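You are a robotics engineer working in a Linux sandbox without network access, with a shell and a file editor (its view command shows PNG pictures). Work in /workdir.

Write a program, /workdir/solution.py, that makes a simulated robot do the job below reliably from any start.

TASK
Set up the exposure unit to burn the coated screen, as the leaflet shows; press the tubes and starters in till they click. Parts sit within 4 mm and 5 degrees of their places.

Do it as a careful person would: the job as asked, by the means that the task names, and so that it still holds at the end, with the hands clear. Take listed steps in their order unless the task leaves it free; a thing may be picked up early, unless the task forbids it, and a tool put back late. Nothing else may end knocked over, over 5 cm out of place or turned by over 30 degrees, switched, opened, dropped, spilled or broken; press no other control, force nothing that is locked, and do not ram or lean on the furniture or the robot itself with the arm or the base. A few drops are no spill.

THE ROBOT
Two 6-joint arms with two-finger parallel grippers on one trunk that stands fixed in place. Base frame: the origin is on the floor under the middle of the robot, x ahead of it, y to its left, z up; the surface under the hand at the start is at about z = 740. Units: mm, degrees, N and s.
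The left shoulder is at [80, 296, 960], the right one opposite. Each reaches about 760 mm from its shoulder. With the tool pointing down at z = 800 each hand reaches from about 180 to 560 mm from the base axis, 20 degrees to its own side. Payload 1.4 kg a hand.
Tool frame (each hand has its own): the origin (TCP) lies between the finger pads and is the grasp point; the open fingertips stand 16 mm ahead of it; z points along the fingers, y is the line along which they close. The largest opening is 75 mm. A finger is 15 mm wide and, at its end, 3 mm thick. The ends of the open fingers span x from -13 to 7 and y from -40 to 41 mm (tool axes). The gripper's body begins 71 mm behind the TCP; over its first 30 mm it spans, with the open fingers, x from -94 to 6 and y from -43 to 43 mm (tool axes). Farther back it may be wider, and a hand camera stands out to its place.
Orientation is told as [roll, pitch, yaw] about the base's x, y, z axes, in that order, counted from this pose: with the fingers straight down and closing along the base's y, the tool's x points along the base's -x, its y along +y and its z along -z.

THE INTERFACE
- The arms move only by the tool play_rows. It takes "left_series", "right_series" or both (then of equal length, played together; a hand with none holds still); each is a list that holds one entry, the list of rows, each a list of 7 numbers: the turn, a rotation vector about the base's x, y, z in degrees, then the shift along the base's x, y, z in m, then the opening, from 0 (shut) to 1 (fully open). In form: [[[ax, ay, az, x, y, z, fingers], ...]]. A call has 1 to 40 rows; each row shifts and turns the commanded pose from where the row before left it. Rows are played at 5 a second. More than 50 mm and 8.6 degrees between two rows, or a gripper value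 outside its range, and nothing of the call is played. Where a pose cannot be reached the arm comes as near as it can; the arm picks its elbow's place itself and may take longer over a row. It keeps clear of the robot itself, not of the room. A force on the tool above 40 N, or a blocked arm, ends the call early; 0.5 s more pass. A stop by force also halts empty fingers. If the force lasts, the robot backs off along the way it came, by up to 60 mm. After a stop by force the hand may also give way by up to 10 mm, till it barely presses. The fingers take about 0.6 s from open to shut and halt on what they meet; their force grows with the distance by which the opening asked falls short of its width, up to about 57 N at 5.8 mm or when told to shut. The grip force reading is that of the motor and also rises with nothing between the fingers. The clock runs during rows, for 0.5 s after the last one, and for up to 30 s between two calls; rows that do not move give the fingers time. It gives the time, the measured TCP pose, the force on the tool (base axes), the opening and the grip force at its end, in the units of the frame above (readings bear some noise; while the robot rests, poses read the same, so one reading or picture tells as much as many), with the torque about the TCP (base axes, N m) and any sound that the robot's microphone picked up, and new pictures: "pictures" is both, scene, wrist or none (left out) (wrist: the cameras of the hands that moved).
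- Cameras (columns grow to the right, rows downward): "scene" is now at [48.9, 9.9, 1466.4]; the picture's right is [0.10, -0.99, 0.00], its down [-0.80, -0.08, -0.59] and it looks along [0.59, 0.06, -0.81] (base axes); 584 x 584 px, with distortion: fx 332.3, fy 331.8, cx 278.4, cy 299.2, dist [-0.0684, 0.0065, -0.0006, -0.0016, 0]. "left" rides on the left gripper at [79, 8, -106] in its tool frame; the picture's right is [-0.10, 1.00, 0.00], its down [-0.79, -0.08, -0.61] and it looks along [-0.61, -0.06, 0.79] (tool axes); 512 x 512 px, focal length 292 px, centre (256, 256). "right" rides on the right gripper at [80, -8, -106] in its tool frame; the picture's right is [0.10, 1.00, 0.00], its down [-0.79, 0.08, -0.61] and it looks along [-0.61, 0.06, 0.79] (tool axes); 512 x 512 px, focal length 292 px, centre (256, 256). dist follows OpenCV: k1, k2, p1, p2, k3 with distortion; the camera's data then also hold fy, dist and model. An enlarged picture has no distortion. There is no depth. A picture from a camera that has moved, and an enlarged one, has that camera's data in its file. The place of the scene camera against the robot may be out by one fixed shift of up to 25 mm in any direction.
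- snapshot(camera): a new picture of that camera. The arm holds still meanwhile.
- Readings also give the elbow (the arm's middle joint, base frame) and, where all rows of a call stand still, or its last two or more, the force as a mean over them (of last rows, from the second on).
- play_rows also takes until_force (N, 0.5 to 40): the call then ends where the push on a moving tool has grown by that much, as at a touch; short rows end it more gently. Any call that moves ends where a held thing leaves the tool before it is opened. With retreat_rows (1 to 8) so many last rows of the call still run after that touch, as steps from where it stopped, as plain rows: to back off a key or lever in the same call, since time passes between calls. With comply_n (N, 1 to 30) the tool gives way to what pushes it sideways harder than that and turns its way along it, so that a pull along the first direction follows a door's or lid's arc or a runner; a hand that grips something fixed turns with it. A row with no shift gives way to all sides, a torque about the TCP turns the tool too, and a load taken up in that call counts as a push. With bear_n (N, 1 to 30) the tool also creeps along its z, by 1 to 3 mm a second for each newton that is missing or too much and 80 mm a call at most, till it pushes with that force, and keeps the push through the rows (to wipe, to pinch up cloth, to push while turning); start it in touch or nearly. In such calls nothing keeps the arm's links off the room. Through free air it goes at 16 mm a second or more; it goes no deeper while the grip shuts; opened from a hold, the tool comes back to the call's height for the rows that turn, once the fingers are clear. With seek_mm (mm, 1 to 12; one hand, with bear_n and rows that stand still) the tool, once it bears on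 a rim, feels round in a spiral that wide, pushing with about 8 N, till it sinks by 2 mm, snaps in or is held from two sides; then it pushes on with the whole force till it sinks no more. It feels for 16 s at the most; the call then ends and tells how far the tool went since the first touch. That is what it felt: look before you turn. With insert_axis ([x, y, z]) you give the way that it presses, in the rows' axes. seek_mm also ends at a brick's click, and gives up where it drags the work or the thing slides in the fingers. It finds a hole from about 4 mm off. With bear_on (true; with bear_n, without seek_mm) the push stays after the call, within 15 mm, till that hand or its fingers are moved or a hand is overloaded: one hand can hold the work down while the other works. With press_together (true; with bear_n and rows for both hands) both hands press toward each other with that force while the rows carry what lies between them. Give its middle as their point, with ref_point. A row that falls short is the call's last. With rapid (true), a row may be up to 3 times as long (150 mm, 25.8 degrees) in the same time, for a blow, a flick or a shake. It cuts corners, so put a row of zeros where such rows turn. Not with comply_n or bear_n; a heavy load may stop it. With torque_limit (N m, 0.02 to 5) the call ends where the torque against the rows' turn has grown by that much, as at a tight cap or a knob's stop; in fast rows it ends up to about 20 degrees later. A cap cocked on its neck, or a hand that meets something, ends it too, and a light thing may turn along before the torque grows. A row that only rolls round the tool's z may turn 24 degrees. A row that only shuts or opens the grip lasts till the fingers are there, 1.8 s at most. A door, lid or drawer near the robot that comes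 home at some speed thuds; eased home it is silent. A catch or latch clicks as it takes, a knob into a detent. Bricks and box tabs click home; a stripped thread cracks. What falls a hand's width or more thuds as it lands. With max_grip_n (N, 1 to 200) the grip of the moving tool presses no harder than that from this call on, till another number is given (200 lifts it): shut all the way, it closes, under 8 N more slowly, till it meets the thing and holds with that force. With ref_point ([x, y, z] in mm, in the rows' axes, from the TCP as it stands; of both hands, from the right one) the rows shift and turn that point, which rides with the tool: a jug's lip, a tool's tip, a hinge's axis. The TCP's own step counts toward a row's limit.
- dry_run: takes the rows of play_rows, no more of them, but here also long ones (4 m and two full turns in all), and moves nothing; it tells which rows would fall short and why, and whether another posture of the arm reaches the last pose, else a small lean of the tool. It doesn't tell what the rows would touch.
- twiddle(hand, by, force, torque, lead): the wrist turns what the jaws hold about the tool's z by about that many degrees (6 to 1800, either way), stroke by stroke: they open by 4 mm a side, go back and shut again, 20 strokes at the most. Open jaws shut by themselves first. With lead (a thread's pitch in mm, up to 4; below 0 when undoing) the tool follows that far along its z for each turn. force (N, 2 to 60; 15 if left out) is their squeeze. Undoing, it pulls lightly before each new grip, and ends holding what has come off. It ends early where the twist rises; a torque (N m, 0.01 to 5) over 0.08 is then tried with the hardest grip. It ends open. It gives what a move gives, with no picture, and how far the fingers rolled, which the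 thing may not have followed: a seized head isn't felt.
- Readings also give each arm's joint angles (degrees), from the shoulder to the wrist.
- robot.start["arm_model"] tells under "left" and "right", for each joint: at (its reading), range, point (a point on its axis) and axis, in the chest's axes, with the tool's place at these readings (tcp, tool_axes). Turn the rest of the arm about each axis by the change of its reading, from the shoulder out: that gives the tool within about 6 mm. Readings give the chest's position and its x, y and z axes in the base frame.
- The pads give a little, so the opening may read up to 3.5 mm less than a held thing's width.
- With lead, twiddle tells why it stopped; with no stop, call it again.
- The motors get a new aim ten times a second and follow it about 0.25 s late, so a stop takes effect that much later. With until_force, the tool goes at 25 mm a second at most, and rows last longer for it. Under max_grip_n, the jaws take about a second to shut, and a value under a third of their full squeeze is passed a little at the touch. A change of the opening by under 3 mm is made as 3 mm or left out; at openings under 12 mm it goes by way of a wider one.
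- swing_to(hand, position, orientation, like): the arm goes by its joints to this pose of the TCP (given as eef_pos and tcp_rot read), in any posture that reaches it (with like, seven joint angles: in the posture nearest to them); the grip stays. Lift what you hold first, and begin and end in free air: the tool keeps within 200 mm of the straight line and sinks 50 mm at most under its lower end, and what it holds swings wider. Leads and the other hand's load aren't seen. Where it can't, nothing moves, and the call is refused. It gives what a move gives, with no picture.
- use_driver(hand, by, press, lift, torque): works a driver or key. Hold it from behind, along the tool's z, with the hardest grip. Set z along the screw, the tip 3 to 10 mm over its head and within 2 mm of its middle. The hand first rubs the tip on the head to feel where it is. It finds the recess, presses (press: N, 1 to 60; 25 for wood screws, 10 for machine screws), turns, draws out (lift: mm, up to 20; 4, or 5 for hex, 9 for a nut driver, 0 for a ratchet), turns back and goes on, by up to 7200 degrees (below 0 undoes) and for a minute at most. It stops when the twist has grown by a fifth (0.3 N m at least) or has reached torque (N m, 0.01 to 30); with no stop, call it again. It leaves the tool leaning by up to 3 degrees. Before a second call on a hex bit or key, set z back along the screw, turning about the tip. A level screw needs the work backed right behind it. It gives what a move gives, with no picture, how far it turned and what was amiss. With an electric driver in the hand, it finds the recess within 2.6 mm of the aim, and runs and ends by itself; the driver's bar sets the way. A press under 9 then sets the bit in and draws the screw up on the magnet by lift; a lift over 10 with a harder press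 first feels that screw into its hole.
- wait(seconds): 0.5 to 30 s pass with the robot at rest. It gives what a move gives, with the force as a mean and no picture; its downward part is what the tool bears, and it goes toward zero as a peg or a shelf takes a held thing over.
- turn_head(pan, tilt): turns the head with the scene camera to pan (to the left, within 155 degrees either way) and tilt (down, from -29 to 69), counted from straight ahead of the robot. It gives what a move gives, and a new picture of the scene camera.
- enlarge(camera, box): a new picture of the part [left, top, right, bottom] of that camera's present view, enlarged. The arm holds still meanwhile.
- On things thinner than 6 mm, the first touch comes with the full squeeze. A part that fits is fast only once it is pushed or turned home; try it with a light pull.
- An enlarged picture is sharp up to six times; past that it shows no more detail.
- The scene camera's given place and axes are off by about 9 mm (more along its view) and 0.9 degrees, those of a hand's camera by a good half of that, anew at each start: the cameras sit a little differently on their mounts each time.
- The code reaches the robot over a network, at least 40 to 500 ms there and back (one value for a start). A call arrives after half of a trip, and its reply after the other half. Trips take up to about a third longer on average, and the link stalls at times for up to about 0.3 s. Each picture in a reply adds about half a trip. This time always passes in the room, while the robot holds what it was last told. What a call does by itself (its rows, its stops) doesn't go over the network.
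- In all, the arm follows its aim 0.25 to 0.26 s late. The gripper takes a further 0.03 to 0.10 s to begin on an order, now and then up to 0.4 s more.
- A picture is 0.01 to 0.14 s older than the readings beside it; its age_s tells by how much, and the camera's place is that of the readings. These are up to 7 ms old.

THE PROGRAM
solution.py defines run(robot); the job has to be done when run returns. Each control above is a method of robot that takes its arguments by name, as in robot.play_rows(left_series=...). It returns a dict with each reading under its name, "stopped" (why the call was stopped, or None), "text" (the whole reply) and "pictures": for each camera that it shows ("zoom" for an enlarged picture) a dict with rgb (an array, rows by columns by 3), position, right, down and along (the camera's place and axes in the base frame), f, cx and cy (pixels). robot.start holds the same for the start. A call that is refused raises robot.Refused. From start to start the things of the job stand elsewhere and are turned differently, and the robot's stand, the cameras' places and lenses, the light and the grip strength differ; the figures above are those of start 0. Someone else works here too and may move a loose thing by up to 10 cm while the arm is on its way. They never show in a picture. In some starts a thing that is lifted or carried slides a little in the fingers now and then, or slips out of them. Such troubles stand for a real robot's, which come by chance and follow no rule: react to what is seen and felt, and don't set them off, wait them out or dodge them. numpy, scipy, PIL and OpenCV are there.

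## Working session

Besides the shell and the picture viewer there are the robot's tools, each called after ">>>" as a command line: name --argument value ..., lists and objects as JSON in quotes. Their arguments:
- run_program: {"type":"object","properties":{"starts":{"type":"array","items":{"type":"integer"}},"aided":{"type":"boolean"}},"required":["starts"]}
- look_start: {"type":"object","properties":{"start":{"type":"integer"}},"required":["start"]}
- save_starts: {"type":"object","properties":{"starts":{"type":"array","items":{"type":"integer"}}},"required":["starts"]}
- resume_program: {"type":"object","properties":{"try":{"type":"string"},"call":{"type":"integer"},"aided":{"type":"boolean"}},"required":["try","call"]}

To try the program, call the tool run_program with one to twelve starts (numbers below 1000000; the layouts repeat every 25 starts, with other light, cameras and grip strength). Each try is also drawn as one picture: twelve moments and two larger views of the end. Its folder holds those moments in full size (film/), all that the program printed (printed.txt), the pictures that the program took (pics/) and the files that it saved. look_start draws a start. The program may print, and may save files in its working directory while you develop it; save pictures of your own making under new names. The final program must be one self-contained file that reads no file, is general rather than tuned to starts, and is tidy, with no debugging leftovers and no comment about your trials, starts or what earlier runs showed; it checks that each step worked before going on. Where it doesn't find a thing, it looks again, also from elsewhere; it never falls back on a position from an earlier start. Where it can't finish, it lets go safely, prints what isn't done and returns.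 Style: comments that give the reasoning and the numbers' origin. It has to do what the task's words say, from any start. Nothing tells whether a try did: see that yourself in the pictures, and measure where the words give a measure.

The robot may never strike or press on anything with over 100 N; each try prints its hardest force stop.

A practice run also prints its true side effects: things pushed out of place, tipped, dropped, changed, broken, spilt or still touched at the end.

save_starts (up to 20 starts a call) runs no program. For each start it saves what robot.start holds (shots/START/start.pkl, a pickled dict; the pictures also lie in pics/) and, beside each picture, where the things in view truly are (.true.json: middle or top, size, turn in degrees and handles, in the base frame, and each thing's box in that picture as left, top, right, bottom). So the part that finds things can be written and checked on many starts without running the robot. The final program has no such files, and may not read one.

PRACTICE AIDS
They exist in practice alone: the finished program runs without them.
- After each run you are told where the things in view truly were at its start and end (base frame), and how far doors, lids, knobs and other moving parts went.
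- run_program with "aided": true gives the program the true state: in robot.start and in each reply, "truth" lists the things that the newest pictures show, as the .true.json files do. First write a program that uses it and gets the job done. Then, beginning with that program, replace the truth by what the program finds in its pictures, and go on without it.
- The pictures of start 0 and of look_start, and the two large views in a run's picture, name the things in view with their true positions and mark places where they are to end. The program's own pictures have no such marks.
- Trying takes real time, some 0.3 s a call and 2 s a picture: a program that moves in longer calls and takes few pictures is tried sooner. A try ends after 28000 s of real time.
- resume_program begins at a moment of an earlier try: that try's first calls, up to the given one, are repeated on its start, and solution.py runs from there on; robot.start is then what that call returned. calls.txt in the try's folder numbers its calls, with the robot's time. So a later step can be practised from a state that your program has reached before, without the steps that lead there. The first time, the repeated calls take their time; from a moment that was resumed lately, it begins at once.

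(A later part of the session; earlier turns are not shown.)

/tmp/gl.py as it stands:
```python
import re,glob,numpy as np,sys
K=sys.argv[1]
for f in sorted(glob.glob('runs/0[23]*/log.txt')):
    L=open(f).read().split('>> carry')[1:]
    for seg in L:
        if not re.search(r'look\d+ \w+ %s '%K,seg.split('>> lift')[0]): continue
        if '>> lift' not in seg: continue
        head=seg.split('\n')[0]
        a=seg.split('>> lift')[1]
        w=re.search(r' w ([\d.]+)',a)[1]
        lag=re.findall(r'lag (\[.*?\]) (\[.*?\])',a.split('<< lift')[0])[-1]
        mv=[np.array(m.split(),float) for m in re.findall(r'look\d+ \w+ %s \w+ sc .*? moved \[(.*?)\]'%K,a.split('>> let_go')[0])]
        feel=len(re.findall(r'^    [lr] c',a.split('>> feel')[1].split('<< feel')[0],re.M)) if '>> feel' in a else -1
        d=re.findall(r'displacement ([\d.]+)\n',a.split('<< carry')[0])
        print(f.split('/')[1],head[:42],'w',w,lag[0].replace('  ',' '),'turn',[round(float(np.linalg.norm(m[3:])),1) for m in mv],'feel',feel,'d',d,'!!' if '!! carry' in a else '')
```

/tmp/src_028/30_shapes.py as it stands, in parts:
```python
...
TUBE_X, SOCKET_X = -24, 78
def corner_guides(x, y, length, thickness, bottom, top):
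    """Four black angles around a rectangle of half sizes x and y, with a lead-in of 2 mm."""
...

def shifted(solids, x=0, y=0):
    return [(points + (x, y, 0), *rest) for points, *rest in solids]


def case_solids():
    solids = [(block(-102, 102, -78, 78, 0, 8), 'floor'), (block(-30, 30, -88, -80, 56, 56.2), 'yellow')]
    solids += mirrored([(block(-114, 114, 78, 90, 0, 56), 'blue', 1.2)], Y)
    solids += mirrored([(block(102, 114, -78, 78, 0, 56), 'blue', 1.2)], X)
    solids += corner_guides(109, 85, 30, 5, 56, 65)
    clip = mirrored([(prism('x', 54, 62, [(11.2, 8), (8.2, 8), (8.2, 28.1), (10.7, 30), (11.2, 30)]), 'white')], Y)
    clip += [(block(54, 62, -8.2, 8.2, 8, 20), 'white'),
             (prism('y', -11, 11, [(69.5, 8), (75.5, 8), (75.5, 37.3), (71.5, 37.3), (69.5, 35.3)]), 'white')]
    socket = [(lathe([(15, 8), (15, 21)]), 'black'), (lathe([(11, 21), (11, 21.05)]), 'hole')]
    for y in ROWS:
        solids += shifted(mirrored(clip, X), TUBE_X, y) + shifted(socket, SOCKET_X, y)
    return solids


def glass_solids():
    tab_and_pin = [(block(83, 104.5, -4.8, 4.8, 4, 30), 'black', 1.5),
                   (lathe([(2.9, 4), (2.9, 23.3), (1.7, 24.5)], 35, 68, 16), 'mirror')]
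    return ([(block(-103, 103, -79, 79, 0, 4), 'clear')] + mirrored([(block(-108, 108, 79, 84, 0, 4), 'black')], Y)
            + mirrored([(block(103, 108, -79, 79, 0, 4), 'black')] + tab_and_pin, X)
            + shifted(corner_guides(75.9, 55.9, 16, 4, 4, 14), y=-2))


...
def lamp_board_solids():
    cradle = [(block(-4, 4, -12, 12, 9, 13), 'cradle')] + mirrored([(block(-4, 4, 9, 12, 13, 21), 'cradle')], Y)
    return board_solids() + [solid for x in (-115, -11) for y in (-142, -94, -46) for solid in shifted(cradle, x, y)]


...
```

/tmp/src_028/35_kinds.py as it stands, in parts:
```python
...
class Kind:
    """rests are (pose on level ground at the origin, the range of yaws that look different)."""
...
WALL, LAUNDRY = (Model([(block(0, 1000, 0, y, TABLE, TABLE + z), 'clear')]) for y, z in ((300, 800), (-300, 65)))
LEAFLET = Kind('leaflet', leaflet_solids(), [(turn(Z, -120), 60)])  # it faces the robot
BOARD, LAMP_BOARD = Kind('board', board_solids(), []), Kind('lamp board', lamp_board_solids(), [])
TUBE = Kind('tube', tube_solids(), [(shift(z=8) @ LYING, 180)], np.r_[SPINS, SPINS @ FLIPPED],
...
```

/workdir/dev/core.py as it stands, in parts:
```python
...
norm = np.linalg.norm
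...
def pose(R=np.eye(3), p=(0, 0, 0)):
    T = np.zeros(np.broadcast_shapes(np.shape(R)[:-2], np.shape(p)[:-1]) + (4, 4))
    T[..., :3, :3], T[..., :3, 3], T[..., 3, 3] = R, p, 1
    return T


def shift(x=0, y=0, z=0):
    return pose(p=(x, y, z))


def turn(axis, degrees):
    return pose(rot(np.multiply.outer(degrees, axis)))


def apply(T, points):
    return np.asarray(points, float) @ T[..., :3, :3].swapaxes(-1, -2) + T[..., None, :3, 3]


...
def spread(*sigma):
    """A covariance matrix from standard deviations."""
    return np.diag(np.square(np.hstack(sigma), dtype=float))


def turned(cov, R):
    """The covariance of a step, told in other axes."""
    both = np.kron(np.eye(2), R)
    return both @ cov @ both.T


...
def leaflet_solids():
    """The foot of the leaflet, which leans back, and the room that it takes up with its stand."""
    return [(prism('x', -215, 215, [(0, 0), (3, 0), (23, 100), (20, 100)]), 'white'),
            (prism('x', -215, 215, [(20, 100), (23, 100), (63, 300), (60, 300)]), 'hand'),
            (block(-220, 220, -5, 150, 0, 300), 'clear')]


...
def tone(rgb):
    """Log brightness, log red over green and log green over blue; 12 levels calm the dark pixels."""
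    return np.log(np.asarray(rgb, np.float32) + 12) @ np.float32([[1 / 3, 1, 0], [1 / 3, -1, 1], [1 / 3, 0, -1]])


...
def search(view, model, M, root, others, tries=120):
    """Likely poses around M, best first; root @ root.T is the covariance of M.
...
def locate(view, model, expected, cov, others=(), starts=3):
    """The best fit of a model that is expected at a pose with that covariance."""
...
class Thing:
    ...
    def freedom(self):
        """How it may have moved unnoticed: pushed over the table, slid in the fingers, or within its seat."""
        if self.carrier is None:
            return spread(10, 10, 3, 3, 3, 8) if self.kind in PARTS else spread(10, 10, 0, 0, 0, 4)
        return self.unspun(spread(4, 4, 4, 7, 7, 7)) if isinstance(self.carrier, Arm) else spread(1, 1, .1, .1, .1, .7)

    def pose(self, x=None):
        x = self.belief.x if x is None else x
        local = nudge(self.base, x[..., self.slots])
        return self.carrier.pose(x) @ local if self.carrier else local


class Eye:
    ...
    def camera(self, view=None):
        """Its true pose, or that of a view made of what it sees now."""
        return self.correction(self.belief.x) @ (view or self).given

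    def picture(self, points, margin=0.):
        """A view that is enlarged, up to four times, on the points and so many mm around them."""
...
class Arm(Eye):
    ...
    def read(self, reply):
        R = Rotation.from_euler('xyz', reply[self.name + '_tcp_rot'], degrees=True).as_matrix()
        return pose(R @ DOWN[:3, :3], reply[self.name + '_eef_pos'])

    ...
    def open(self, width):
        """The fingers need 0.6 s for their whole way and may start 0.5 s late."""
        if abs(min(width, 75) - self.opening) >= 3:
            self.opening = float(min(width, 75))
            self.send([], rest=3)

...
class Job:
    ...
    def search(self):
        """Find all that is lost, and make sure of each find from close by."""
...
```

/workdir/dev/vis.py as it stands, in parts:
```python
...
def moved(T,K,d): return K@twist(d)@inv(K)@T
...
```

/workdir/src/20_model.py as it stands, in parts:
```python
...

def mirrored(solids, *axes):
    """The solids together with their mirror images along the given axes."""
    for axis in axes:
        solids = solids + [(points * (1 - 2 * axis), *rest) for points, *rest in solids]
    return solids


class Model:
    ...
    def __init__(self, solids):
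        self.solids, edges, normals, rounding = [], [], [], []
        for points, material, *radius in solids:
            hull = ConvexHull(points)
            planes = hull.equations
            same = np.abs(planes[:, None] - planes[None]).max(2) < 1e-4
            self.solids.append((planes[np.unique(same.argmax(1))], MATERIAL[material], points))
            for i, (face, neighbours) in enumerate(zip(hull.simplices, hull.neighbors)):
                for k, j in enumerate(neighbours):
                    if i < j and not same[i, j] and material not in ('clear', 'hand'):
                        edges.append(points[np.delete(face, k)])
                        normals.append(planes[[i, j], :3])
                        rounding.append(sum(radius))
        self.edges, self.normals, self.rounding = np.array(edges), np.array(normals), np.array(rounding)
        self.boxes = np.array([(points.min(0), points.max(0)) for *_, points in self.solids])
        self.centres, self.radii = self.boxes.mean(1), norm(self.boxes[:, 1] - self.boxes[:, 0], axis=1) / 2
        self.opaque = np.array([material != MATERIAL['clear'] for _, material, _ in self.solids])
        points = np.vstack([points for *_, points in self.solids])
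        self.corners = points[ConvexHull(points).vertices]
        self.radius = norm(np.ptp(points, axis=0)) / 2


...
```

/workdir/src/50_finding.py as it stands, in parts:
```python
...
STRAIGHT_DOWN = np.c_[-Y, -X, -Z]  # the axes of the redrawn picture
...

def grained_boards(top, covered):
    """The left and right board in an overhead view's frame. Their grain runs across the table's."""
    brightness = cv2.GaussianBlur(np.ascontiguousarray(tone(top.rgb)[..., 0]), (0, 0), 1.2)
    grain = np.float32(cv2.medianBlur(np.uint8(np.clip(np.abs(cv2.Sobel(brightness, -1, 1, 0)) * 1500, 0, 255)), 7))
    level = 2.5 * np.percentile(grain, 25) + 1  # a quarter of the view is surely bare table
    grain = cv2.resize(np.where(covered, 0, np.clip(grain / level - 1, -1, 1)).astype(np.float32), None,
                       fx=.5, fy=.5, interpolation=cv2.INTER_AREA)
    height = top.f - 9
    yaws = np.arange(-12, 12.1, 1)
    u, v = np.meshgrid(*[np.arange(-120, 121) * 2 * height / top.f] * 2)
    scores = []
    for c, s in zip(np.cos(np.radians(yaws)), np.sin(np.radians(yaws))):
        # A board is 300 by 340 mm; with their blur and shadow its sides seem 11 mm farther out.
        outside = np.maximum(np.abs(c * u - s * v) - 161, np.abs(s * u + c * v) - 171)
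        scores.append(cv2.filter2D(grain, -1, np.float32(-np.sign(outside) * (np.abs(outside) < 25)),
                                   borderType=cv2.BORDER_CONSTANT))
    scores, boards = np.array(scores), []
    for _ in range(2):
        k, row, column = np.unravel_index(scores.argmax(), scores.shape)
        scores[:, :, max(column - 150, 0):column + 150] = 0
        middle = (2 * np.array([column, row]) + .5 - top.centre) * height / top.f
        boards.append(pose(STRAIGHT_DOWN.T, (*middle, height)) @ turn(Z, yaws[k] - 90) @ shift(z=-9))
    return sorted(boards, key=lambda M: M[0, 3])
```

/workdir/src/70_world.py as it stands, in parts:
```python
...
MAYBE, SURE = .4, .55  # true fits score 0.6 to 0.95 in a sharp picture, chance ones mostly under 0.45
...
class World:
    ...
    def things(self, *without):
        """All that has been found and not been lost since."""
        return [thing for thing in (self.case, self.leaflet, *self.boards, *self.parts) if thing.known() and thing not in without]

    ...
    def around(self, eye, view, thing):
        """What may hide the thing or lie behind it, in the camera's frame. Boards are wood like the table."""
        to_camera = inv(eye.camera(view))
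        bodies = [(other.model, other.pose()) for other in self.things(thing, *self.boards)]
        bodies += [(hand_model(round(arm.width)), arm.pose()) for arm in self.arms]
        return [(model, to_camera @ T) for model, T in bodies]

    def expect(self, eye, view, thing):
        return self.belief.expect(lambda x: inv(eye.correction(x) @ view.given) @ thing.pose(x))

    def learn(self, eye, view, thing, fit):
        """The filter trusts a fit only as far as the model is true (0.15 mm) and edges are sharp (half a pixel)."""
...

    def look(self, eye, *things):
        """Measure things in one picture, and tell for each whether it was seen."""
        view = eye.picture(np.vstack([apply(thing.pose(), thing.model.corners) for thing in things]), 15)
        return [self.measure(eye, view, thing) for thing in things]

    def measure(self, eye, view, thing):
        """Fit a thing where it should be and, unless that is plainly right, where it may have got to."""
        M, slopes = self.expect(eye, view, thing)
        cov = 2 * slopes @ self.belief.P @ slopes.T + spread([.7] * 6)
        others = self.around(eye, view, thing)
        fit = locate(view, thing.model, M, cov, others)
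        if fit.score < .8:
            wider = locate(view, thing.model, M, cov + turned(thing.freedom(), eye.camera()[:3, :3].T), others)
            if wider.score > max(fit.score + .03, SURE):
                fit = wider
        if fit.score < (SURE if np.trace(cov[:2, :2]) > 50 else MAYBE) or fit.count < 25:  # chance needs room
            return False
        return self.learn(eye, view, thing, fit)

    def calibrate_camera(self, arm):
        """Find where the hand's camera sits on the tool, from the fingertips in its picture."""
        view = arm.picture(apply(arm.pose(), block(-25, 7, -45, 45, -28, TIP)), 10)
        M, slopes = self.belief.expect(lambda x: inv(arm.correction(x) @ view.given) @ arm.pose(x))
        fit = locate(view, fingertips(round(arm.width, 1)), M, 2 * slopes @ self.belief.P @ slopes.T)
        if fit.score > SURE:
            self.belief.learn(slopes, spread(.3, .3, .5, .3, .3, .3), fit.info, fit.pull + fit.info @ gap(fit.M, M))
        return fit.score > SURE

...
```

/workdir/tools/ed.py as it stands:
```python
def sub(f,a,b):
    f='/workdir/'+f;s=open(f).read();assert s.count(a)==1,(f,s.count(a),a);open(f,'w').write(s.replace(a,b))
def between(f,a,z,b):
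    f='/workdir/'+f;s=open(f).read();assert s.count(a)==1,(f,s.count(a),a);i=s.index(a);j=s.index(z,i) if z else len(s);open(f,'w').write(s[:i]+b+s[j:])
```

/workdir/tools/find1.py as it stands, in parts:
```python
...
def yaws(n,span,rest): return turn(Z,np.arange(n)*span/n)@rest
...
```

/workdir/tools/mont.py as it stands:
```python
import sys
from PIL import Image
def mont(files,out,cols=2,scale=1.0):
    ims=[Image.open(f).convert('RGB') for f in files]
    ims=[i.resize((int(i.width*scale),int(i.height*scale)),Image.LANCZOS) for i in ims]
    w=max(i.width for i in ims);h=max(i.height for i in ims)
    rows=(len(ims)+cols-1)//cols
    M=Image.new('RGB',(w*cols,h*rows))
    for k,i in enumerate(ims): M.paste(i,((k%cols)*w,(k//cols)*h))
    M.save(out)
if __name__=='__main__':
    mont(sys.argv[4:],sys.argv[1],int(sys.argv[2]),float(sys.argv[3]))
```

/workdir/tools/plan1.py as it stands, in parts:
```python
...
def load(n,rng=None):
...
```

```bash
cd /workdir && grep -h "^!! \(carry\|drag\|prepare\|empty\)" runs/02[5-9]*/log.txt runs/03[06]*/log.txt | cut -c1-90 | sort | uniq -c | sort -rn; sed -i 's/    lag=re.findall/    if "<< lift" not in a: continue\n        lag=re.findall/; s/^    if "<< lift"/        if "<< lift"/' /tmp/gl.py; sed -i 's/^            if "<< lift"/        if "<< lift"/' /tmp/gl.py; python /tmp/gl.py glass; grep -n "true\|leaflet" runs/036_start25/printed.txt | head -5; python - <<'E'
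import json,glob
for n in range(15):
    T=json.load(open(f'/workdir/shots/{n}/pics/000_scene.true.json'))['things']
    print(n,[(t['name'],t['centre'],t['size'],t['yaw']) for t in T if not any(k in t['name'] for k in ('lamp','weight','pad','screen','film','glass','case'))])
E
```

```text
      7 !! empty_hand Blocked('the right arm is held up') 
      7 !! carry Trouble('the fingers missed the tube') 
      6 !! empty_hand Blocked('the left arm is held up') 
      6 !! carry Blocked('the right arm is held up') 
      5 !! carry Trouble('the tube does not go in') 
      5 !! carry Trouble('something has slipped out of the right hand') 
      4 !! empty_hand Trouble('the right arm fell short') 
      4 !! empty_hand Blocked('the left arm was stopped') 
      4 !! carry Trouble('the starter is not where it was') 
      3 !! carry Trouble('the fingers missed the film') 
      3 !! carry Blocked('the left arm is held up') 
      2 !! prepare Blocked('the left arm is held up') 
      2 !! drag Blocked('the left arm is held up') 
      2 !! carry Trouble('the starter has slid too far in the fingers') 
      2 !! carry Trouble('something has slipped out of the left hand') 
      1 !! empty_hand Trouble('the left arm fell short') 
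      1 !! carry Trouble('the weight is not where it was') 
      1 !! carry Trouble('the screen is not where it was') 
      1 !! carry Trouble('the right arm fell short') 
      1 !! carry Trouble('the place for the screen cannot be seen') 
      1 !! carry Trouble('the place for the film cannot be seen') 
      1 !! carry Trouble('the glass does not lie in its place') 
      1 !! carry Blocked('the right arm was stopped') 
      1 !! carry Blocked('the left arm was stopped') 
0 [('folded teal t-shirt', [505.0, -679.0, 792.0], [215.0, 244.0, 21.0], -90.0)]
1 [('folded teal t-shirt', [505.0, -729.0, 792.0], [215.0, 244.0, 21.0], -90.0)]
2 [('folded teal t-shirt', [505.0, -629.0, 792.0], [215.0, 244.0, 21.0], -90.0)]
3 [('folded teal t-shirt', [555.0, -729.0, 792.0], [215.0, 244.0, 21.0], -90.0)]
4 [('folded teal t-shirt', [455.0, -679.0, 792.0], [215.0, 244.0, 21.0], -90.0)]
5 []
6 [('folded teal t-shirt', [505.0, -729.0, 792.0], [215.0, 244.0, 21.0], -90.0)]
7 []
8 [('folded teal t-shirt', [455.0, -629.0, 792.0], [215.0, 244.0, 21.0], -90.0), ('folded teal t-shirt', [462.0, -623.0, 771.0], [215.0, 244.0, 21.0], -89.0)]
9 [('folded teal t-shirt', [505.0, -679.0, 792.0], [215.0, 244.0, 21.0], -90.0), ('folded teal t-shirt', [512.0, -673.0, 771.0], [215.0, 244.0, 21.0], -89.0)]
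10 [('folded teal t-shirt', [555.0, -629.0, 792.0], [215.0, 244.0, 21.0], -90.0)]
11 []
12 [('folded teal t-shirt', [605.0, -679.0, 792.0], [215.0, 244.0, 21.0], -90.0)]
13 [('folded teal t-shirt', [555.0, -679.0, 792.0], [215.0, 244.0, 21.0], -90.0)]
14 [('folded teal t-shirt', [555.0, -679.0, 792.0], [215.0, 244.0, 21.0], -90.0), ('folded teal t-shirt', [562.0, -673.0, 771.0], [215.0, 244.0, 21.0], -89.0)]Traceback (most recent call last):
  File "/tmp/gl.py", line 12, in <module>
    lag=re.findall(r'lag (\[.*?\]) (\[.*?\])',a.split('<< lift')[0])[-1]
        ~~~~~~~~~~~~~~~~~~~~~~~~~~~~~~~~~~~~~~~~~~~~~~~~~~~~~~~~~~~~^^^^
IndexError: list index out of range
```

```bash
cd /workdir && cat > /tmp/gl.py <<'E'
import re,glob,numpy as np,sys
K=sys.argv[1]
for f in sorted(glob.glob('runs/%s*/log.txt'%(sys.argv[2] if len(sys.argv)>2 else '0[23]'))):
    L=open(f).read().split('>> carry')[1:]
    for seg in L:
        if not re.search(r'look\d+ \w+ %s '%K,seg.split('>> lift')[0]): continue
        if '<< lift' not in seg: continue
        head=seg.split('\n')[0]
        a=seg.split('>> lift')[1]
        w=re.search(r' w ([\d.]+)',a)[1]
        lag=re.findall(r'lag (\[.*?\])',a.split('<< lift')[0])[-1]
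        mv=[np.array(m.split(),float) for m in re.findall(r'look\d+ \w+ %s \w+ sc .*? moved \[(.*?)\]'%K,a.split('>> let_go')[0])]
        feel=len(re.findall(r'^    [lr] c',a.split('>> feel')[1].split('<< feel')[0],re.M)) if '>> feel' in a else -1
        d=re.findall(r'displacement ([\d.]+)\n',a.split('<< carry')[0])
        miss=re.findall(r'miss (\[.*?\])',a.split('>> let_go')[0])[-2:-1]
        print(f.split('/')[1],head[5:28],'w',w,re.sub(' +',' ',lag),'turn',[round(float(np.linalg.norm(m[3:])),1) for m in mv][:4],'feel',feel,'d',d,'!!' if '!! carry' in a else '')
E
python /tmp/gl.py glass; python -c "
import sys;sys.path.insert(0,'/workdir/dev')
from dbg import *
import cv2,glob
ims=[]
for f in sorted(glob.glob('runs/0[23]*/ov/001.jpg')):
    im=cv2.imread(f)
    if im.shape[:2]==(700,1440): print(f,end=' ')
"
```

```text
025_start11 left 4.8 last=True lean w 21.8 [16.8 2. 31.8 0.9 -4.8 0.2] turn [0.2, 0.1, 0.2] feel 1 d ['1.5'] 
025_start13 left 4.1 last=True lean w 21.7 [15.2 5.7 32. 1.2 -4.6 0.1] turn [0.2, 0.1, 0.0] feel 0 d ['1.3'] 
025_start14 left 12.4 last=False le w 21.6 [22.2 5.8 29.1 1.6 -5.8 -0.2] turn [0.1, 0.0] feel -1 d [] 
025_start14 left 4.3 last=True lean w 9.7 [11.5 -1.8 22.8 -0.8 -3.3 -0.2] turn [0.4, 0.1, 0.0] feel 0 d ['1.6'] 
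025_start7 left 12.2 last=False le w 21.8 [18.3 1.2 22.2 0.3 -5.2 0.7] turn [0.2, 0.1] feel -1 d [] 
025_start7 left 4.0 last=True lean w 9.8 [12.1 2.1 20.1 0.8 -3.5 -0.1] turn [0.2, 0.1, 0.2, 0.2] feel 8 d ['1.1'] 
027_start12 left 22.6 last=False le w 21.8 [24. -0.9 47.5] turn [0.2, 0.1] feel -1 d [] 
027_start12 left 13.7 last=False le w 21.8 [23.7 -0.1 52.2] turn [0.1, 0.0] feel -1 d [] 
027_start12 left 4.7 last=True lean w 9.8 [26.3 0.3 40.5] turn [0.5, 0.0, 0.0] feel 0 d ['1.8'] 
027_start13 left 4.9 last=True lean w 21.7 [17.4 5.4 29.4] turn [0.1, 0.0, 0.0] feel 0 d ['1.1'] 
027_start3 left 3.3 last=True lean w 9.9 [21.6 2.5 25.7] turn [0.2, 0.1, 0.0] feel 0 d ['1.6'] 
027_start7 left 10.9 last=False le w 21.8 [21.2 2.3 22.7] turn [0.3, 0.2] feel -1 d [] 
027_start7 left 3.5 last=True lean w 21.8 [18.1 0.2 26. ] turn [0.3, 0.1, 0.1, 0.9] feel 8 d ['1.6'] 
030_start6 left 8.7 last=False lea w 21.6 [16.2 5.4 16.6] turn [0.2, 0.0] feel -1 d [] 
030_start6 left 3.9 last=True lean w 9.8 [ 6.7 -3.2 15.2] turn [0.2, 3.0, 0.1, 0.1] feel 8 d ['1.2'] 
035_start38 left 4.9 last=True lean w 21.8 [18.4 2.2 27.3] turn [0.1] feel -1 d [] !!
035_start38 left 2.0 last=True lean w 21.8 [11.5 -2.9 8.5] turn [0.1, 0.0, 0.0] feel 0 d ['1.6'] 
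036_start10 left 8.3 last=False lea w 21.6 [15.8 4.3 24.7] turn [0.1, 0.0] feel -1 d [] 
036_start10 left 1.8 last=True lean w 21.6 [17.9 -1.1 17.2] turn [0.2, 0.2, 0.1] feel 0 d ['1.2'] 
036_start26 left 4.8 last=True lean w 9.9 [ 6.1 -2.1 17. ] turn [0.1, 0.0, 0.0] feel 5 d ['27.1'] !!
036_start26 right 2.0 last=True lea w 21.6 [11.7 1. 12.7] turn [0.2, 0.1, 0.0] feel 0 d ['1.6'] 
036_start27 left 2.8 last=True lean w 21.9 [17.8 2.4 24.6] turn [0.1, 0.0, 0.0] feel 0 d ['1.0'] 
036_start33 left 2.5 last=True lean w 9.9 [11.3 3.3 14.9] turn [0.2, 0.1, 0.0] feel 0 d ['0.9'] 
036_start9 left 6.4 last=True lean w 9.9 [18.2 -1.1 20. ] turn [0.1, 0.1, 0.0] feel 0 d ['1.3'] 
runs/025_start11/ov/001.jpg runs/025_start12/ov/001.jpg runs/025_start13/ov/001.jpg runs/025_start14/ov/001.jpg runs/025_start3/ov/001.jpg runs/025_start7/ov/001.jpg runs/027_start12/ov/001.jpg runs/027_start13/ov/001.jpg runs/027_start3/ov/001.jpg runs/027_start7/ov/001.jpg runs/028_start29/ov/001.jpg runs/028_start30/ov/001.jpg runs/028_start38/ov/001.jpg runs/030_start6/ov/001.jpg runs/035_start29/ov/001.jpg runs/035_start30/ov/001.jpg runs/035_start38/ov/001.jpg runs/036_start10/ov/001.jpg runs/036_start25/ov/001.jpg runs/036_start26/ov/001.jpg runs/036_start27/ov/001.jpg runs/036_start33/ov/001.jpg runs/036_start9/ov/001.jpg 
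```

```bash
cd /workdir && cat > /tmp/bot.py <<'E'
import re,glob,numpy as np,sys,collections
D=collections.defaultdict(list)
for f in sorted(glob.glob('runs/%s*/log.txt'%(sys.argv[1] if len(sys.argv)>1 else '0[23]'))):
    for seg in open(f).read().split('>> carry')[1:]:
        if '>> feel' not in seg: continue
        K=re.search(r'look\d+ \w+ (\w+) ',seg)[1]
        if K in('tube','starter'): continue
        for part in seg.split('>> feel')[:-1][:1]:
            m=np.array(re.findall(r'miss \[(.*?)\]',part)[-1].split(),float)
            p0=np.array(re.findall(r' at \[(.*?)\]',part)[-1].split(),float)
            fe=re.findall(r' at \[(.*?)\]',seg.split('>> feel')[1].split('<< feel')[0])
            p1=np.array(fe[-1].split(),float) if fe else p0
            e=m[:3]-(p1-p0)
            D[K].append('%.1f/%.1f%s'%(np.hypot(*e[:2]),-e[2]-3,'(%d)'%len(fe) if fe else ''))
for k in D: print(k,*D[k])
E
python /tmp/bot.py
```

```text
glass 0.9/-0.1(1) 0.4/0.2 0.8/1.0 4.2/3.6(8) 0.8/0.0 0.4/-0.1 0.6/-0.2 8.2/5.0(8) 6.5/11.4(8) 0.3/0.6 0.7/0.0 12.0/1.7(5) 0.2/0.7 0.3/0.1 0.4/0.4 0.8/1.7
film 1.4/0.3 3.5/-8.5(7) 1.0/0.7 1.9/-9.0(3) 4.4/5.7(8) 0.3/0.6 2.5/7.4(8) 0.6/1.4 0.8/-8.8(8) 0.4/1.3 1.4/-17.1(8) 1.8/1.8(1) 2.0/4.1(8) 0.9/-8.6(2)
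screen 2.0/0.5(2) 0.8/0.7(1) 1.6/0.8 1.9/0.9 1.4/0.7 0.9/1.0 1.5/0.3(1) 0.9/0.9 1.2/-0.2 2.8/0.9(8) 0.9/0.4(1) 0.9/-0.5 0.8/7.5(8) 0.5/0.8
pad 1.7/-13.1(8) 1.9/2.9(8) 1.9/8.6(8) 0.8/1.1 2.5/1.3 0.9/2.3(8) 3.0/-8.9(5) 1.9/1.7 1.6/2.0(2) 5.9/3.0(8) 0.4/1.8(1) 3.0/2.6(8) 2.9/2.3(8)
weight 3.7/-8.1(4) 4.4/6.2(8) 1.7/1.5(1) 1.0/-8.2(4) 1.6/1.9 3.4/2.0(8) 1.1/0.7 1.0/0.8 1.2/-12.3(5) 0.4/1.4 1.2/0.5 3.7/-8.0(7) 0.4/0.9 1.6/1.0 1.7/-7.5(3) 2.4/2.5(8) 0.4/0.4 0.9/1.6 0.6/1.7(1) 1.0/1.4 1.8/0.6 1.0/0.6 1.3/1.4 0.2/-8.1(4)
```

```bash
cd /workdir && cat > /tmp/bot.py <<'E'
import re,glob,numpy as np,sys,collections
D=collections.defaultdict(list);EN=dict(glass=9,film=20.5,screen=10,pad=18.4,weight=16.3,tube=17.3,starter=9)
for f in sorted(glob.glob('runs/%s*/log.txt'%(sys.argv[1] if len(sys.argv)>1 else '0[23]'))):
    for seg in open(f).read().split('>> carry')[1:]:
        if '>> feel' not in seg: continue
        K=re.search(r'look\d+ \w+ (\w+) ',seg)[1]
        if K in('tube','starter'): continue
        P=seg.split('>> feel')
        for part,nxt in zip(P,P[1:]):
            M=re.findall(r'miss \[(.*?)\]',part.split('(1, 1, 0)')[-1])
            if not M: continue
            h=np.linspace(EN[K],-3,int(EN[K]/5)+2)
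            if len(M)>len(h): continue
            m=np.array(M[-1].split(),float)
            p0=np.array(re.findall(r' at \[(.*?)\]',part)[-1].split(),float)
            fe=[np.array(x.split(),float) for x in re.findall(r' at \[(.*?)\]',nxt.split('<< feel')[0])]
            z=[-(m[2]-(p[2]-p0[2]))+h[len(M)-1] for p in [p0]+fe]
            e=m[:3]-(([p0]+fe)[-1]-p0)
            if fe: print(f.split('/')[1],K,'xy0 %.1f xy %.1f'%(np.hypot(*m[:2]),np.hypot(*e[:2])),'z',np.round(z,1),re.search(r'<< press (\w+)',nxt)[1] if '<< press' in nxt else '')
            else: D[K].append('%.1f'%z[0])
for k in D: print(k,*D[k])
E
python /tmp/bot.py | sort -k2,2 -s
```

```text
glass 0.2 1.0 1.1 0.0 -0.1 -0.2 0.7 0.6 0.0 0.7 0.1 0.4 1.7
film 0.3 0.7 0.6 1.4 1.3 -0.1
screen 0.8 0.9 0.7 1.0 0.9 -0.2 -0.5 -0.8 0.8
pad 1.8 1.1 1.3 1.7
weight 1.9 0.7 0.8 1.4 0.5 0.9 1.0 0.4 1.6 1.4 0.6 0.6 1.4
025_start14 film xy0 7.6 xy 3.5 z [16.5 15.3 15.4 15.4 15.5 14.7 13.8  0.9] True
027_start12 film xy0 3.8 xy 1.9 z [16.3  9.1  2.4  0.4] True
027_start13 film xy0 5.1 xy 4.4 z [16.1 15.9 15.5 15.9 15.  15.7 15.4 15.7 15.1] False
027_start13 film xy0 3.4 xy 2.4 z [23.9 16.6 15.7 14.8 11.3  4.9  1.   1.8 -0.6] True
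027_start7 film xy0 2.9 xy 2.5 z [16.6 16.5 16.5 16.3 16.7 16.7 16.7 16.7 16.8] False
027_start7 film xy0 2.5 xy 1.5 z [16.2 15.8 11.7  8.1  4.1  1.6] True
035_start38 film xy0 2.5 xy 0.8 z [15.7 16.  16.  16.2 15.9 15.8  9.7  4.2  0.6] True
036_start26 film xy0 3.9 xy 1.4 z [29.6 21.3 17.7 16.3 15.9 10.   9.9  5.9  6.4] False
036_start26 film xy0 4.2 xy 2.8 z [17.1 17.  10.3  1.4] True
036_start27 film xy0 0.7 xy 1.8 z [2.9 1.8] True
036_start33 film xy0 3.6 xy 2.0 z [15.6 15.8 15.8 15.4 15.4 16.  15.4 14.5 13.5] False
036_start9 film xy0 1.1 xy 0.9 z [15.   5.4  0.8] True
025_start11 glass xy0 0.9 xy 0.9 z [ 4.3 -0.1] True
025_start7 glass xy0 2.3 xy 4.2 z [10.2 10.4  9.5 10.7  9.8 10.1 10.2  9.6  9.6] False
027_start7 glass xy0 0.6 xy 8.2 z [7.8 6.4 8.4 6.2 6.  5.5 5.8 4.7 5. ] False
027_start7 glass xy0 1.1 xy 1.1 z [4.  1.6] True
030_start6 glass xy0 1.1 xy 6.5 z [ 5.6  6.8  7.   8.1  8.9  9.4 10.6 10.5 11.4] False
036_start26 glass xy0 2.5 xy 12.0 z [5.7 4.9 2.  2.4 2.2 1.7] True
025_start11 pad xy0 1.7 xy 1.7 z [21.4 16.8 11.6  5.8  3.   2.6  2.6  2.   3. ] False
025_start14 pad xy0 2.2 xy 1.9 z [3.8 3.2 3.2 3.7 3.6 4.  3.2 3.1 2.9] False
025_start14 pad xy0 3.1 xy 1.3 z [2.5 2.3 2.3 2.5 2.2 2.2 2.5 2.7 2.4] True
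025_start7 pad xy0 4.6 xy 1.9 z [19.4 19.4 20.  19.6 19.8 20.  19.7 20.4 19.3] False
025_start7 pad xy0 0.6 xy 1.5 z [2.2 1.4] True
027_start3 pad xy0 1.8 xy 0.9 z [2.8 2.4 2.4 2.2 2.4 2.3 2.  2.2 2.3] True
027_start7 pad xy0 7.0 xy 3.0 z [17.4 18.7 17.5 12.1  5.4  1.8] True
035_start38 pad xy0 0.9 xy 1.6 z [3.  2.3 2. ] True
036_start26 pad xy0 4.0 xy 5.9 z [22.8 21.6 19.5 19.1 19.4 19.4 19.1 19.6 19.1] False
036_start26 pad xy0 1.1 xy 3.4 z [4.5 4.1 4.  3.9 4.1 3.6 3.6 3.7 3.7] False
036_start26 pad xy0 2.0 xy 2.7 z [3.2 2.8 2.8 2.5 2.4 2.6 2.5 2.2 2.1] True
036_start27 pad xy0 1.0 xy 0.4 z [2.4 1.8] True
036_start33 pad xy0 1.8 xy 3.0 z [2.4 2.6 2.3 2.9 3.3 2.7 2.9 2.6 2.6] True
036_start9 pad xy0 2.7 xy 2.9 z [3.7 3.3 3.  2.8 2.7 3.  3.  2.6 2.3] True
025_start11 screen xy0 2.2 xy 2.0 z [7.  6.1 0.5] True
025_start14 screen xy0 1.3 xy 0.8 z [4.7 0.7] True
027_start7 screen xy0 1.3 xy 1.5 z [5.6 0.3] True
036_start10 screen xy0 1.9 xy 2.8 z [9.2 8.8 8.5 8.1 8.2 6.7 7.1 5.6 5.2] False
036_start26 screen xy0 1.8 xy 0.9 z [6.6 0.4] True
036_start33 screen xy0 0.8 xy 0.8 z [5.8 5.9 6.4 6.1 6.4 6.1 6.5 5.9 7.5] False
025_start11 weight xy0 1.7 xy 3.7 z [15.2 11.1  7.   2.6  1.6] True
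025_start11 weight xy0 1.0 xy 4.4 z [16.6 15.6 15.5 15.9 15.  16.  16.2 15.7 15.8] False
025_start11 weight xy0 1.3 xy 1.5 z [15.6 12.5  7.9  3.9  1.5] True
025_start14 weight xy0 0.5 xy 1.7 z [2.3 1.5] True
025_start14 weight xy0 1.4 xy 1.0 z [15.  15.  12.9  6.7  1.4] True
027_start12 weight xy0 0.7 xy 3.4 z [2.3 2.3 2.4 2.1 2.4 2.3 2.6 2.2 2. ] True
027_start13 weight xy0 1.8 xy 1.2 z [20.4 15.3 11.6  8.2  4.7  2.2] True
027_start7 weight xy0 4.4 xy 3.7 z [14.6 14.9 14.9 14.9 15.  15.   7.6  1.7] True
030_start6 weight xy0 1.1 xy 1.7 z [15.  10.   5.3  2.2] True
035_start38 weight xy0 2.0 xy 2.4 z [2.4 2.2 2.4 2.  2.2 2.3 2.2 2.2 2.5] True
036_start27 weight xy0 1.2 xy 0.6 z [2.3 1.7] True
036_start9 weight xy0 2.0 xy 0.2 z [15.2 15.4 15.4  7.   1.5] True
```

```bash
cd /workdir && cp -r src /tmp/src_036 && cat > /tmp/e.py <<'E'
import sys;sys.path.insert(0,"/workdir/tools");from ed import *
# --- model: middle, parts kept for assemblies
sub('src/20_model.py',"""        self.solids, edges, normals, rounding = [], [], [], []
""","""        self.source, self.solids, edges, normals, rounding = solids, [], [], [], []
""")
sub('src/20_model.py',"""        self.radius = norm(np.ptp(points, axis=0)) / 2
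""","""        self.middle, self.radius = self.centres.mean(0), norm(np.ptp(points, axis=0)) / 2
""")
sub('src/20_model.py',"""def mirrored(solids, *axes):""","""def placed(solids, T):
    return [(apply(T, points), *rest) for points, *rest in solids]


def mirrored(solids, *axes):""")
sub('src/30_shapes.py',"""def shifted(solids, x=0, y=0):
    return [(points + (x, y, 0), *rest) for points, *rest in solids]


""","")
sub('src/30_shapes.py',"shifted(mirrored(clip, X), TUBE_X, y) + shifted(socket, SOCKET_X, y)","placed(mirrored(clip, X), shift(TUBE_X, y)) + placed(socket, shift(SOCKET_X, y))")
sub('src/30_shapes.py',"shifted(corner_guides(75.9, 55.9, 16, 4, 4, 14), y=-2)","placed(corner_guides(75.9, 55.9, 16, 4, 4, 14), shift(y=-2))")
sub('src/30_shapes.py',"for solid in shifted(cradle, x, y)]","for solid in placed(cradle, shift(x, y))]")
E
python /tmp/e.py; cat > /tmp/leaf.py <<'E'
import sys;sys.path.insert(0,'/workdir/dev')
from dbg import *
import cv2,glob
def foot(rgb):
    tones = tone(cv2.GaussianBlur(rgb.astype(np.float32),(0,0),.8))
    tones -= np.median(tones, (0, 1))
    paper = np.uint8((tones[..., 0] > -.2) & (tones[..., 1:].sum(2) < -.25))
    paper = cv2.morphologyEx(cv2.morphologyEx(paper, cv2.MORPH_CLOSE, np.ones((5,5))), cv2.MORPH_OPEN, np.ones((9,9)))
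    n,lab,st,_=cv2.connectedComponentsWithStats(paper)
    ok=[k for k in range(1,n) if st[k,1]==0 and st[k,2]>300]
    if not ok: return None,paper
    k=max(ok,key=lambda k:st[k,4]);m=lab==k
    cols=np.flatnonzero(m.any(0));rows=len(m)-m[::-1,cols].argmax(0)
    s,b=theilslopes(rows,cols,method='joint')[:2]
    near=np.abs(rows-s*cols-b)<5
    c=cols[near]
    return (c.min(),c.max(),s,b,near.sum()),paper
from scipy.stats import theilslopes
out=[]
for f in sorted(glob.glob('runs/0[23]*/ov/001.jpg')):
    im=cv2.imread(f)
    if im.shape[:2]!=(700,1440): continue
    r,paper=foot(im[...,::-1]);print(f,None if r is None else np.round([r[1]-r[0],np.degrees(np.arctan(r[2])),r[4]],1))
    im[paper>0]=im[paper>0]*.5+(100,0,0)
    if r: cv2.line(im,(int(r[0]),int(r[0]*r[2]+r[3])),(int(r[1]),int(r[1]*r[2]+r[3])),(0,0,255),5)
    out.append(cv2.resize(im[:400],None,fx=.25,fy=.25,interpolation=cv2.INTER_AREA))
out+= [0*out[0]]*(-len(out)%4)
cv2.imwrite('v/a.png',np.vstack([np.hstack(out[i:i+4]) for i in range(0,len(out),4)]))
E
python /tmp/leaf.py
```

```text
runs/025_start11/ov/001.jpg [214.    9.6 215. ]
runs/025_start12/ov/001.jpg [424.   -3.7 418. ]
runs/025_start13/ov/001.jpg [436.   -2.7 436. ]
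runs/025_start14/ov/001.jpg [414.   -1.2 415. ]
runs/025_start3/ov/001.jpg [408.   -1.5 409. ]
runs/025_start7/ov/001.jpg [320.   0. 321.]
runs/027_start12/ov/001.jpg [423.   -4.8 399. ]
runs/027_start13/ov/001.jpg [436.   -2.7 437. ]
runs/027_start3/ov/001.jpg [408.   -1.4 409. ]
runs/027_start7/ov/001.jpg [319.   0. 320.]
runs/028_start29/ov/001.jpg [422.    8.9 320. ]
runs/028_start30/ov/001.jpg [355.  -13.7 296. ]
runs/028_start38/ov/001.jpg [412.   -5.4 327. ]
runs/030_start6/ov/001.jpg [405.    8.5 373. ]
runs/035_start29/ov/001.jpg [413.    6.1 363. ]
runs/035_start30/ov/001.jpg [359.  -13.6 298. ]
runs/035_start38/ov/001.jpg [411.   -5.6 362. ]
runs/036_start10/ov/001.jpg [427.  -10.1 428. ]
runs/036_start25/ov/001.jpg [387.   -2.9 376. ]
runs/036_start26/ov/001.jpg [388.  -12.3 389. ]
runs/036_start27/ov/001.jpg [406.   9. 294.]
runs/036_start33/ov/001.jpg [400.  -16.5 401. ]
runs/036_start9/ov/001.jpg [408.    1.1 409. ]
```

View /workdir/v/a.png

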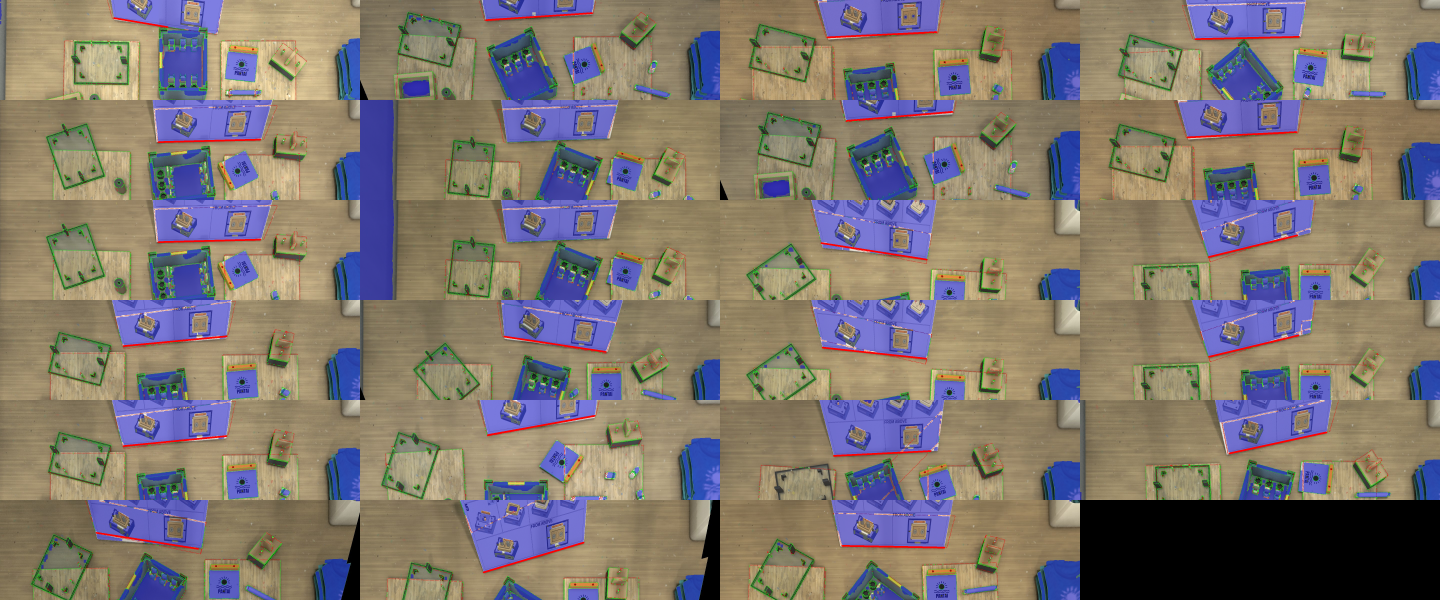

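```bash
cd /workdir && cat > /tmp/e.py <<'E'
import sys;sys.path.insert(0,"/workdir/tools");from ed import *
f='src/50_finding.py'
s=open(f).read()
s=s[:s.index('def grained_boards')]+'''def stencils(top, evidence, outside, yaws):
    """Poses at which a shape best has evidence (-1 to 1) for it within 25 mm of its outline, and none as far outside.

    outside(u, v) is the distance from the shape, with u to the right and v toward the robot. Each
    pose comes with the share of full marks that it got, and lies 300 mm to the side of the others.
    """
    evidence = cv2.resize(np.float32(evidence), None, fx=.5, fy=.5, interpolation=cv2.INTER_AREA)
    u, v = np.meshgrid(*[np.arange(-120, 121) * 2] * 2)
    scores = []
    for c, s in zip(np.cos(np.radians(yaws)), np.sin(np.radians(yaws))):
        distance = outside(c * u - s * v, s * u + c * v)
        marks = np.float32(-np.sign(distance) * (np.abs(distance) < 25))
        scores.append(cv2.filter2D(evidence, -1, marks / np.abs(marks).sum(), borderType=cv2.BORDER_CONSTANT))
    scores = np.array(scores)
    while True:
        k, row, column = np.unravel_index(scores.argmax(), scores.shape)
        middle = 2 * np.array([column, row]) + .5 - top.centre
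        yield pose(STRAIGHT_DOWN.T, (*middle, top.f)) @ turn(Z, yaws[k] - 90), scores.max()
        scores[:, :, max(column - 150, 0):column + 150] = 0


def grained_boards(top, free):
    """The left and right board in an overhead view's frame. Their grain runs across the table's."""
    brightness = cv2.GaussianBlur(np.ascontiguousarray(tone(top.rgb)[..., 0]), (0, 0), 1.2)
    grain = np.float32(cv2.medianBlur(np.uint8(np.clip(np.abs(cv2.Sobel(brightness, -1, 1, 0)) * 1500, 0, 255)), 7))
    level = 2.5 * np.percentile(grain, 25) + 1  # a quarter of the view is surely bare table
    # A board is 300 by 340 mm; with their blur and shadow its sides seem 11 mm farther out.
    found = stencils(top, free * np.clip(grain / level - 1, -1, 1),
                     lambda u, v: np.maximum(np.abs(u) - 163, np.abs(v) - 173), np.arange(-12, 13))
    return sorted((shift(*-M[:2, 3] * 9 / top.f) @ M for M, _ in itertools.islice(found, 2)), key=lambda M: M[0, 3])


def white_leaflet(top, free):
    """The leaflet's foot in an overhead view's frame, or None. Paper is as bright as wood, and far less red."""
    tones = tone(top.smooth)
    tones -= np.median(tones, (0, 1))
    paper = np.where((tones[..., 0] > -.2) & (tones[..., 1:].sum(2) < -.25), 1, -1)
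    before_robot = np.abs(np.arange(top.size[0]) - top.size[0] / 2) < 500  # laundry lies farther out
    M, score = next(stencils(top, free * paper * before_robot,
                             lambda u, v: np.where(v > -60, np.maximum(np.abs(u) - 218, v), 99), np.arange(-30, 31, 2)))
    return M if score > .35 else None
'''
open(f,'w').write(s)
sub('src/35_kinds.py',"""LEAFLET = Kind('leaflet', leaflet_solids(), [(turn(Z, -120), 60)])  # it faces the robot
BOARD,""","""LEAFLET = Kind('leaflet', leaflet_solids(), [])
BOARD,""")
f='src/70_world.py'
between(f,"    def look(self, eye, *things):","    def calibrate_camera",'''    def look(self, eye, *things):
        """Measure things in one picture, and tell for each whether it was seen.

        Only the last one may have moved. The others are what it goes into, and it often hides them
        so far that a wide search would slide them along the one edge that is left.
        """
        view = eye.picture(np.vstack([apply(thing.pose(), thing.model.corners) for thing in things]), 15)
        return [self.measure(eye, view, thing, thing is things[-1]) for thing in things]

    def measure(self, eye, view, thing, wide):
        """Fit a thing where it should be and, unless that is plainly right, where it may have got to."""
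        M, slopes = self.expect(eye, view, thing)
        cov = 2 * slopes @ self.belief.P @ slopes.T + spread([.7] * 6)
        others = self.around(eye, view, thing)
        fit = locate(view, thing.model, M, cov, others)
        if wide and fit.score < .8:
            wider = locate(view, thing.model, M, cov + turned(thing.freedom(), eye.camera()[:3, :3].T), others)
            if wider.score > max(fit.score + .03, thing.kind.sure):
                fit = wider
        if fit.score < (thing.kind.sure if np.trace(cov[:2, :2]) > 50 else MAYBE) or fit.count < 25:  # chance needs room
            return False
        return self.learn(eye, view, thing, fit)

''')
E
cat tools/ed.py; grep -n "SURE\|MAYBE" src/*.py | cut -c1-170
```

```text
def sub(f,a,b):
    f='/workdir/'+f;s=open(f).read();assert s.count(a)==1,(f,s.count(a),a);open(f,'w').write(s.replace(a,b))
def between(f,a,z,b):
    f='/workdir/'+f;s=open(f).read();assert s.count(a)==1,(f,s.count(a),a);i=s.index(a);j=s.index(z,i) if z else len(s);open(f,'w').write(s[:i]+b+s[j:])
src/70_world.py:6:MAYBE, SURE = .4, .55  # true fits score 0.6 to 0.95 in a sharp picture, chance ones mostly under 0.45
src/70_world.py:83:            if fit.score < SURE:
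src/70_world.py:102:            if wider.score > max(fit.score + .03, SURE):
src/70_world.py:104:        if fit.score < (SURE if np.trace(cov[:2, :2]) > 50 else MAYBE) or fit.count < 25:  # chance needs room
src/70_world.py:113:        if fit.score > SURE:
src/70_world.py:115:        return fit.score > SURE
src/70_world.py:165:            if not lost or fit.score < MAYBE or not possible(kind, eye.camera(top), fit.M):
src/70_world.py:171:            if fit.score > SURE:
```

```bash
cd /workdir && grep -n "look.* case\|look.* pad" runs/036_start26/log.txt | sed -n '16,70p' | cut -c1-70 | awk '{printf "%s %s %s %s %s | ", $2,$4,$7,$8,$10} END{print ""}'; python tools/mont.py v/a.png 2 1.2 runs/036_start26/ov/074.jpg runs/036_start26/ov/073.jpg
```

```text
look58 case [0.57, 0.57] 1043 | look59 case [0.59, 0.58] 1038 | look63 case [0.64, 0.64] 650 | look64 case [0.65, 0.65] 695 | look65 case [0.53, 0.53] 831 | look66 case [0.58, 0.58] 1131 | look67 case [0.52, 0.52] 930 | look71 case [0.49, 0.49] 890 | look72 case [0.46, 0.47] 868 | look73 case [0.56, 0.57] 977 | look82 case [0.67, 0.72] 447 | look83 case [0.62, 0.62] 489 | look84 case [0.58, 0.6] 488 | look85 case [0.73, 0.74] 514 | look86 case [0.53, 0.53] 832 | look90 case [0.53, 0.51] 254 | look91 case [0.52, 0.51] 253 | look92 case [0.58, 0.57] 278 | look93 pad [0.67, 0.66] 648 | look94 pad [0.65, 0.66] 610 | look95 pad [0.66, 0.65] 550 | look96 case [0.71, 0.73] 113 | look96 pad [0.68, 0.69] 404 | look97 case [0.59, 0.59] 300 | look97 pad [0.72, 0.75] 406 | look98 case [0.79, 0.76] 130 | look98 pad [0.68, 0.71] 403 | look99 case [0.73, 0.76] 156 | look99 pad [0.68, 0.68] 405 | look100 case [0.7, 0.7] 207 | look100 pad [0.72, 0.72] 399 | look101 case [0.75, 0.71] 160 | look101 pad [0.7, 0.71] 405 | look102 case [0.65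, 0.63] 299 | look102 pad [0.77, 0.78] 227 | look106 case [0.67, 0.67] 410 | look106 pad [0.71, 0.78] 141 | look107 case [0.69, 0.68] 443 | look107 pad [0.76, 0.77] 147 | look108 case [0.71, 0.71] 466 | look108 pad [0.65, 0.64] 149 | look112 case [0.73, 0.74] 356 | look112 pad [0.7, 0.69] 251 | look113 case [0.64, 0.64] 409 | look113 pad [0.72, 0.72] 301 | look114 case [0.68, 0.68] 352 | look114 pad [0.65, 0.65] 208 | 
```

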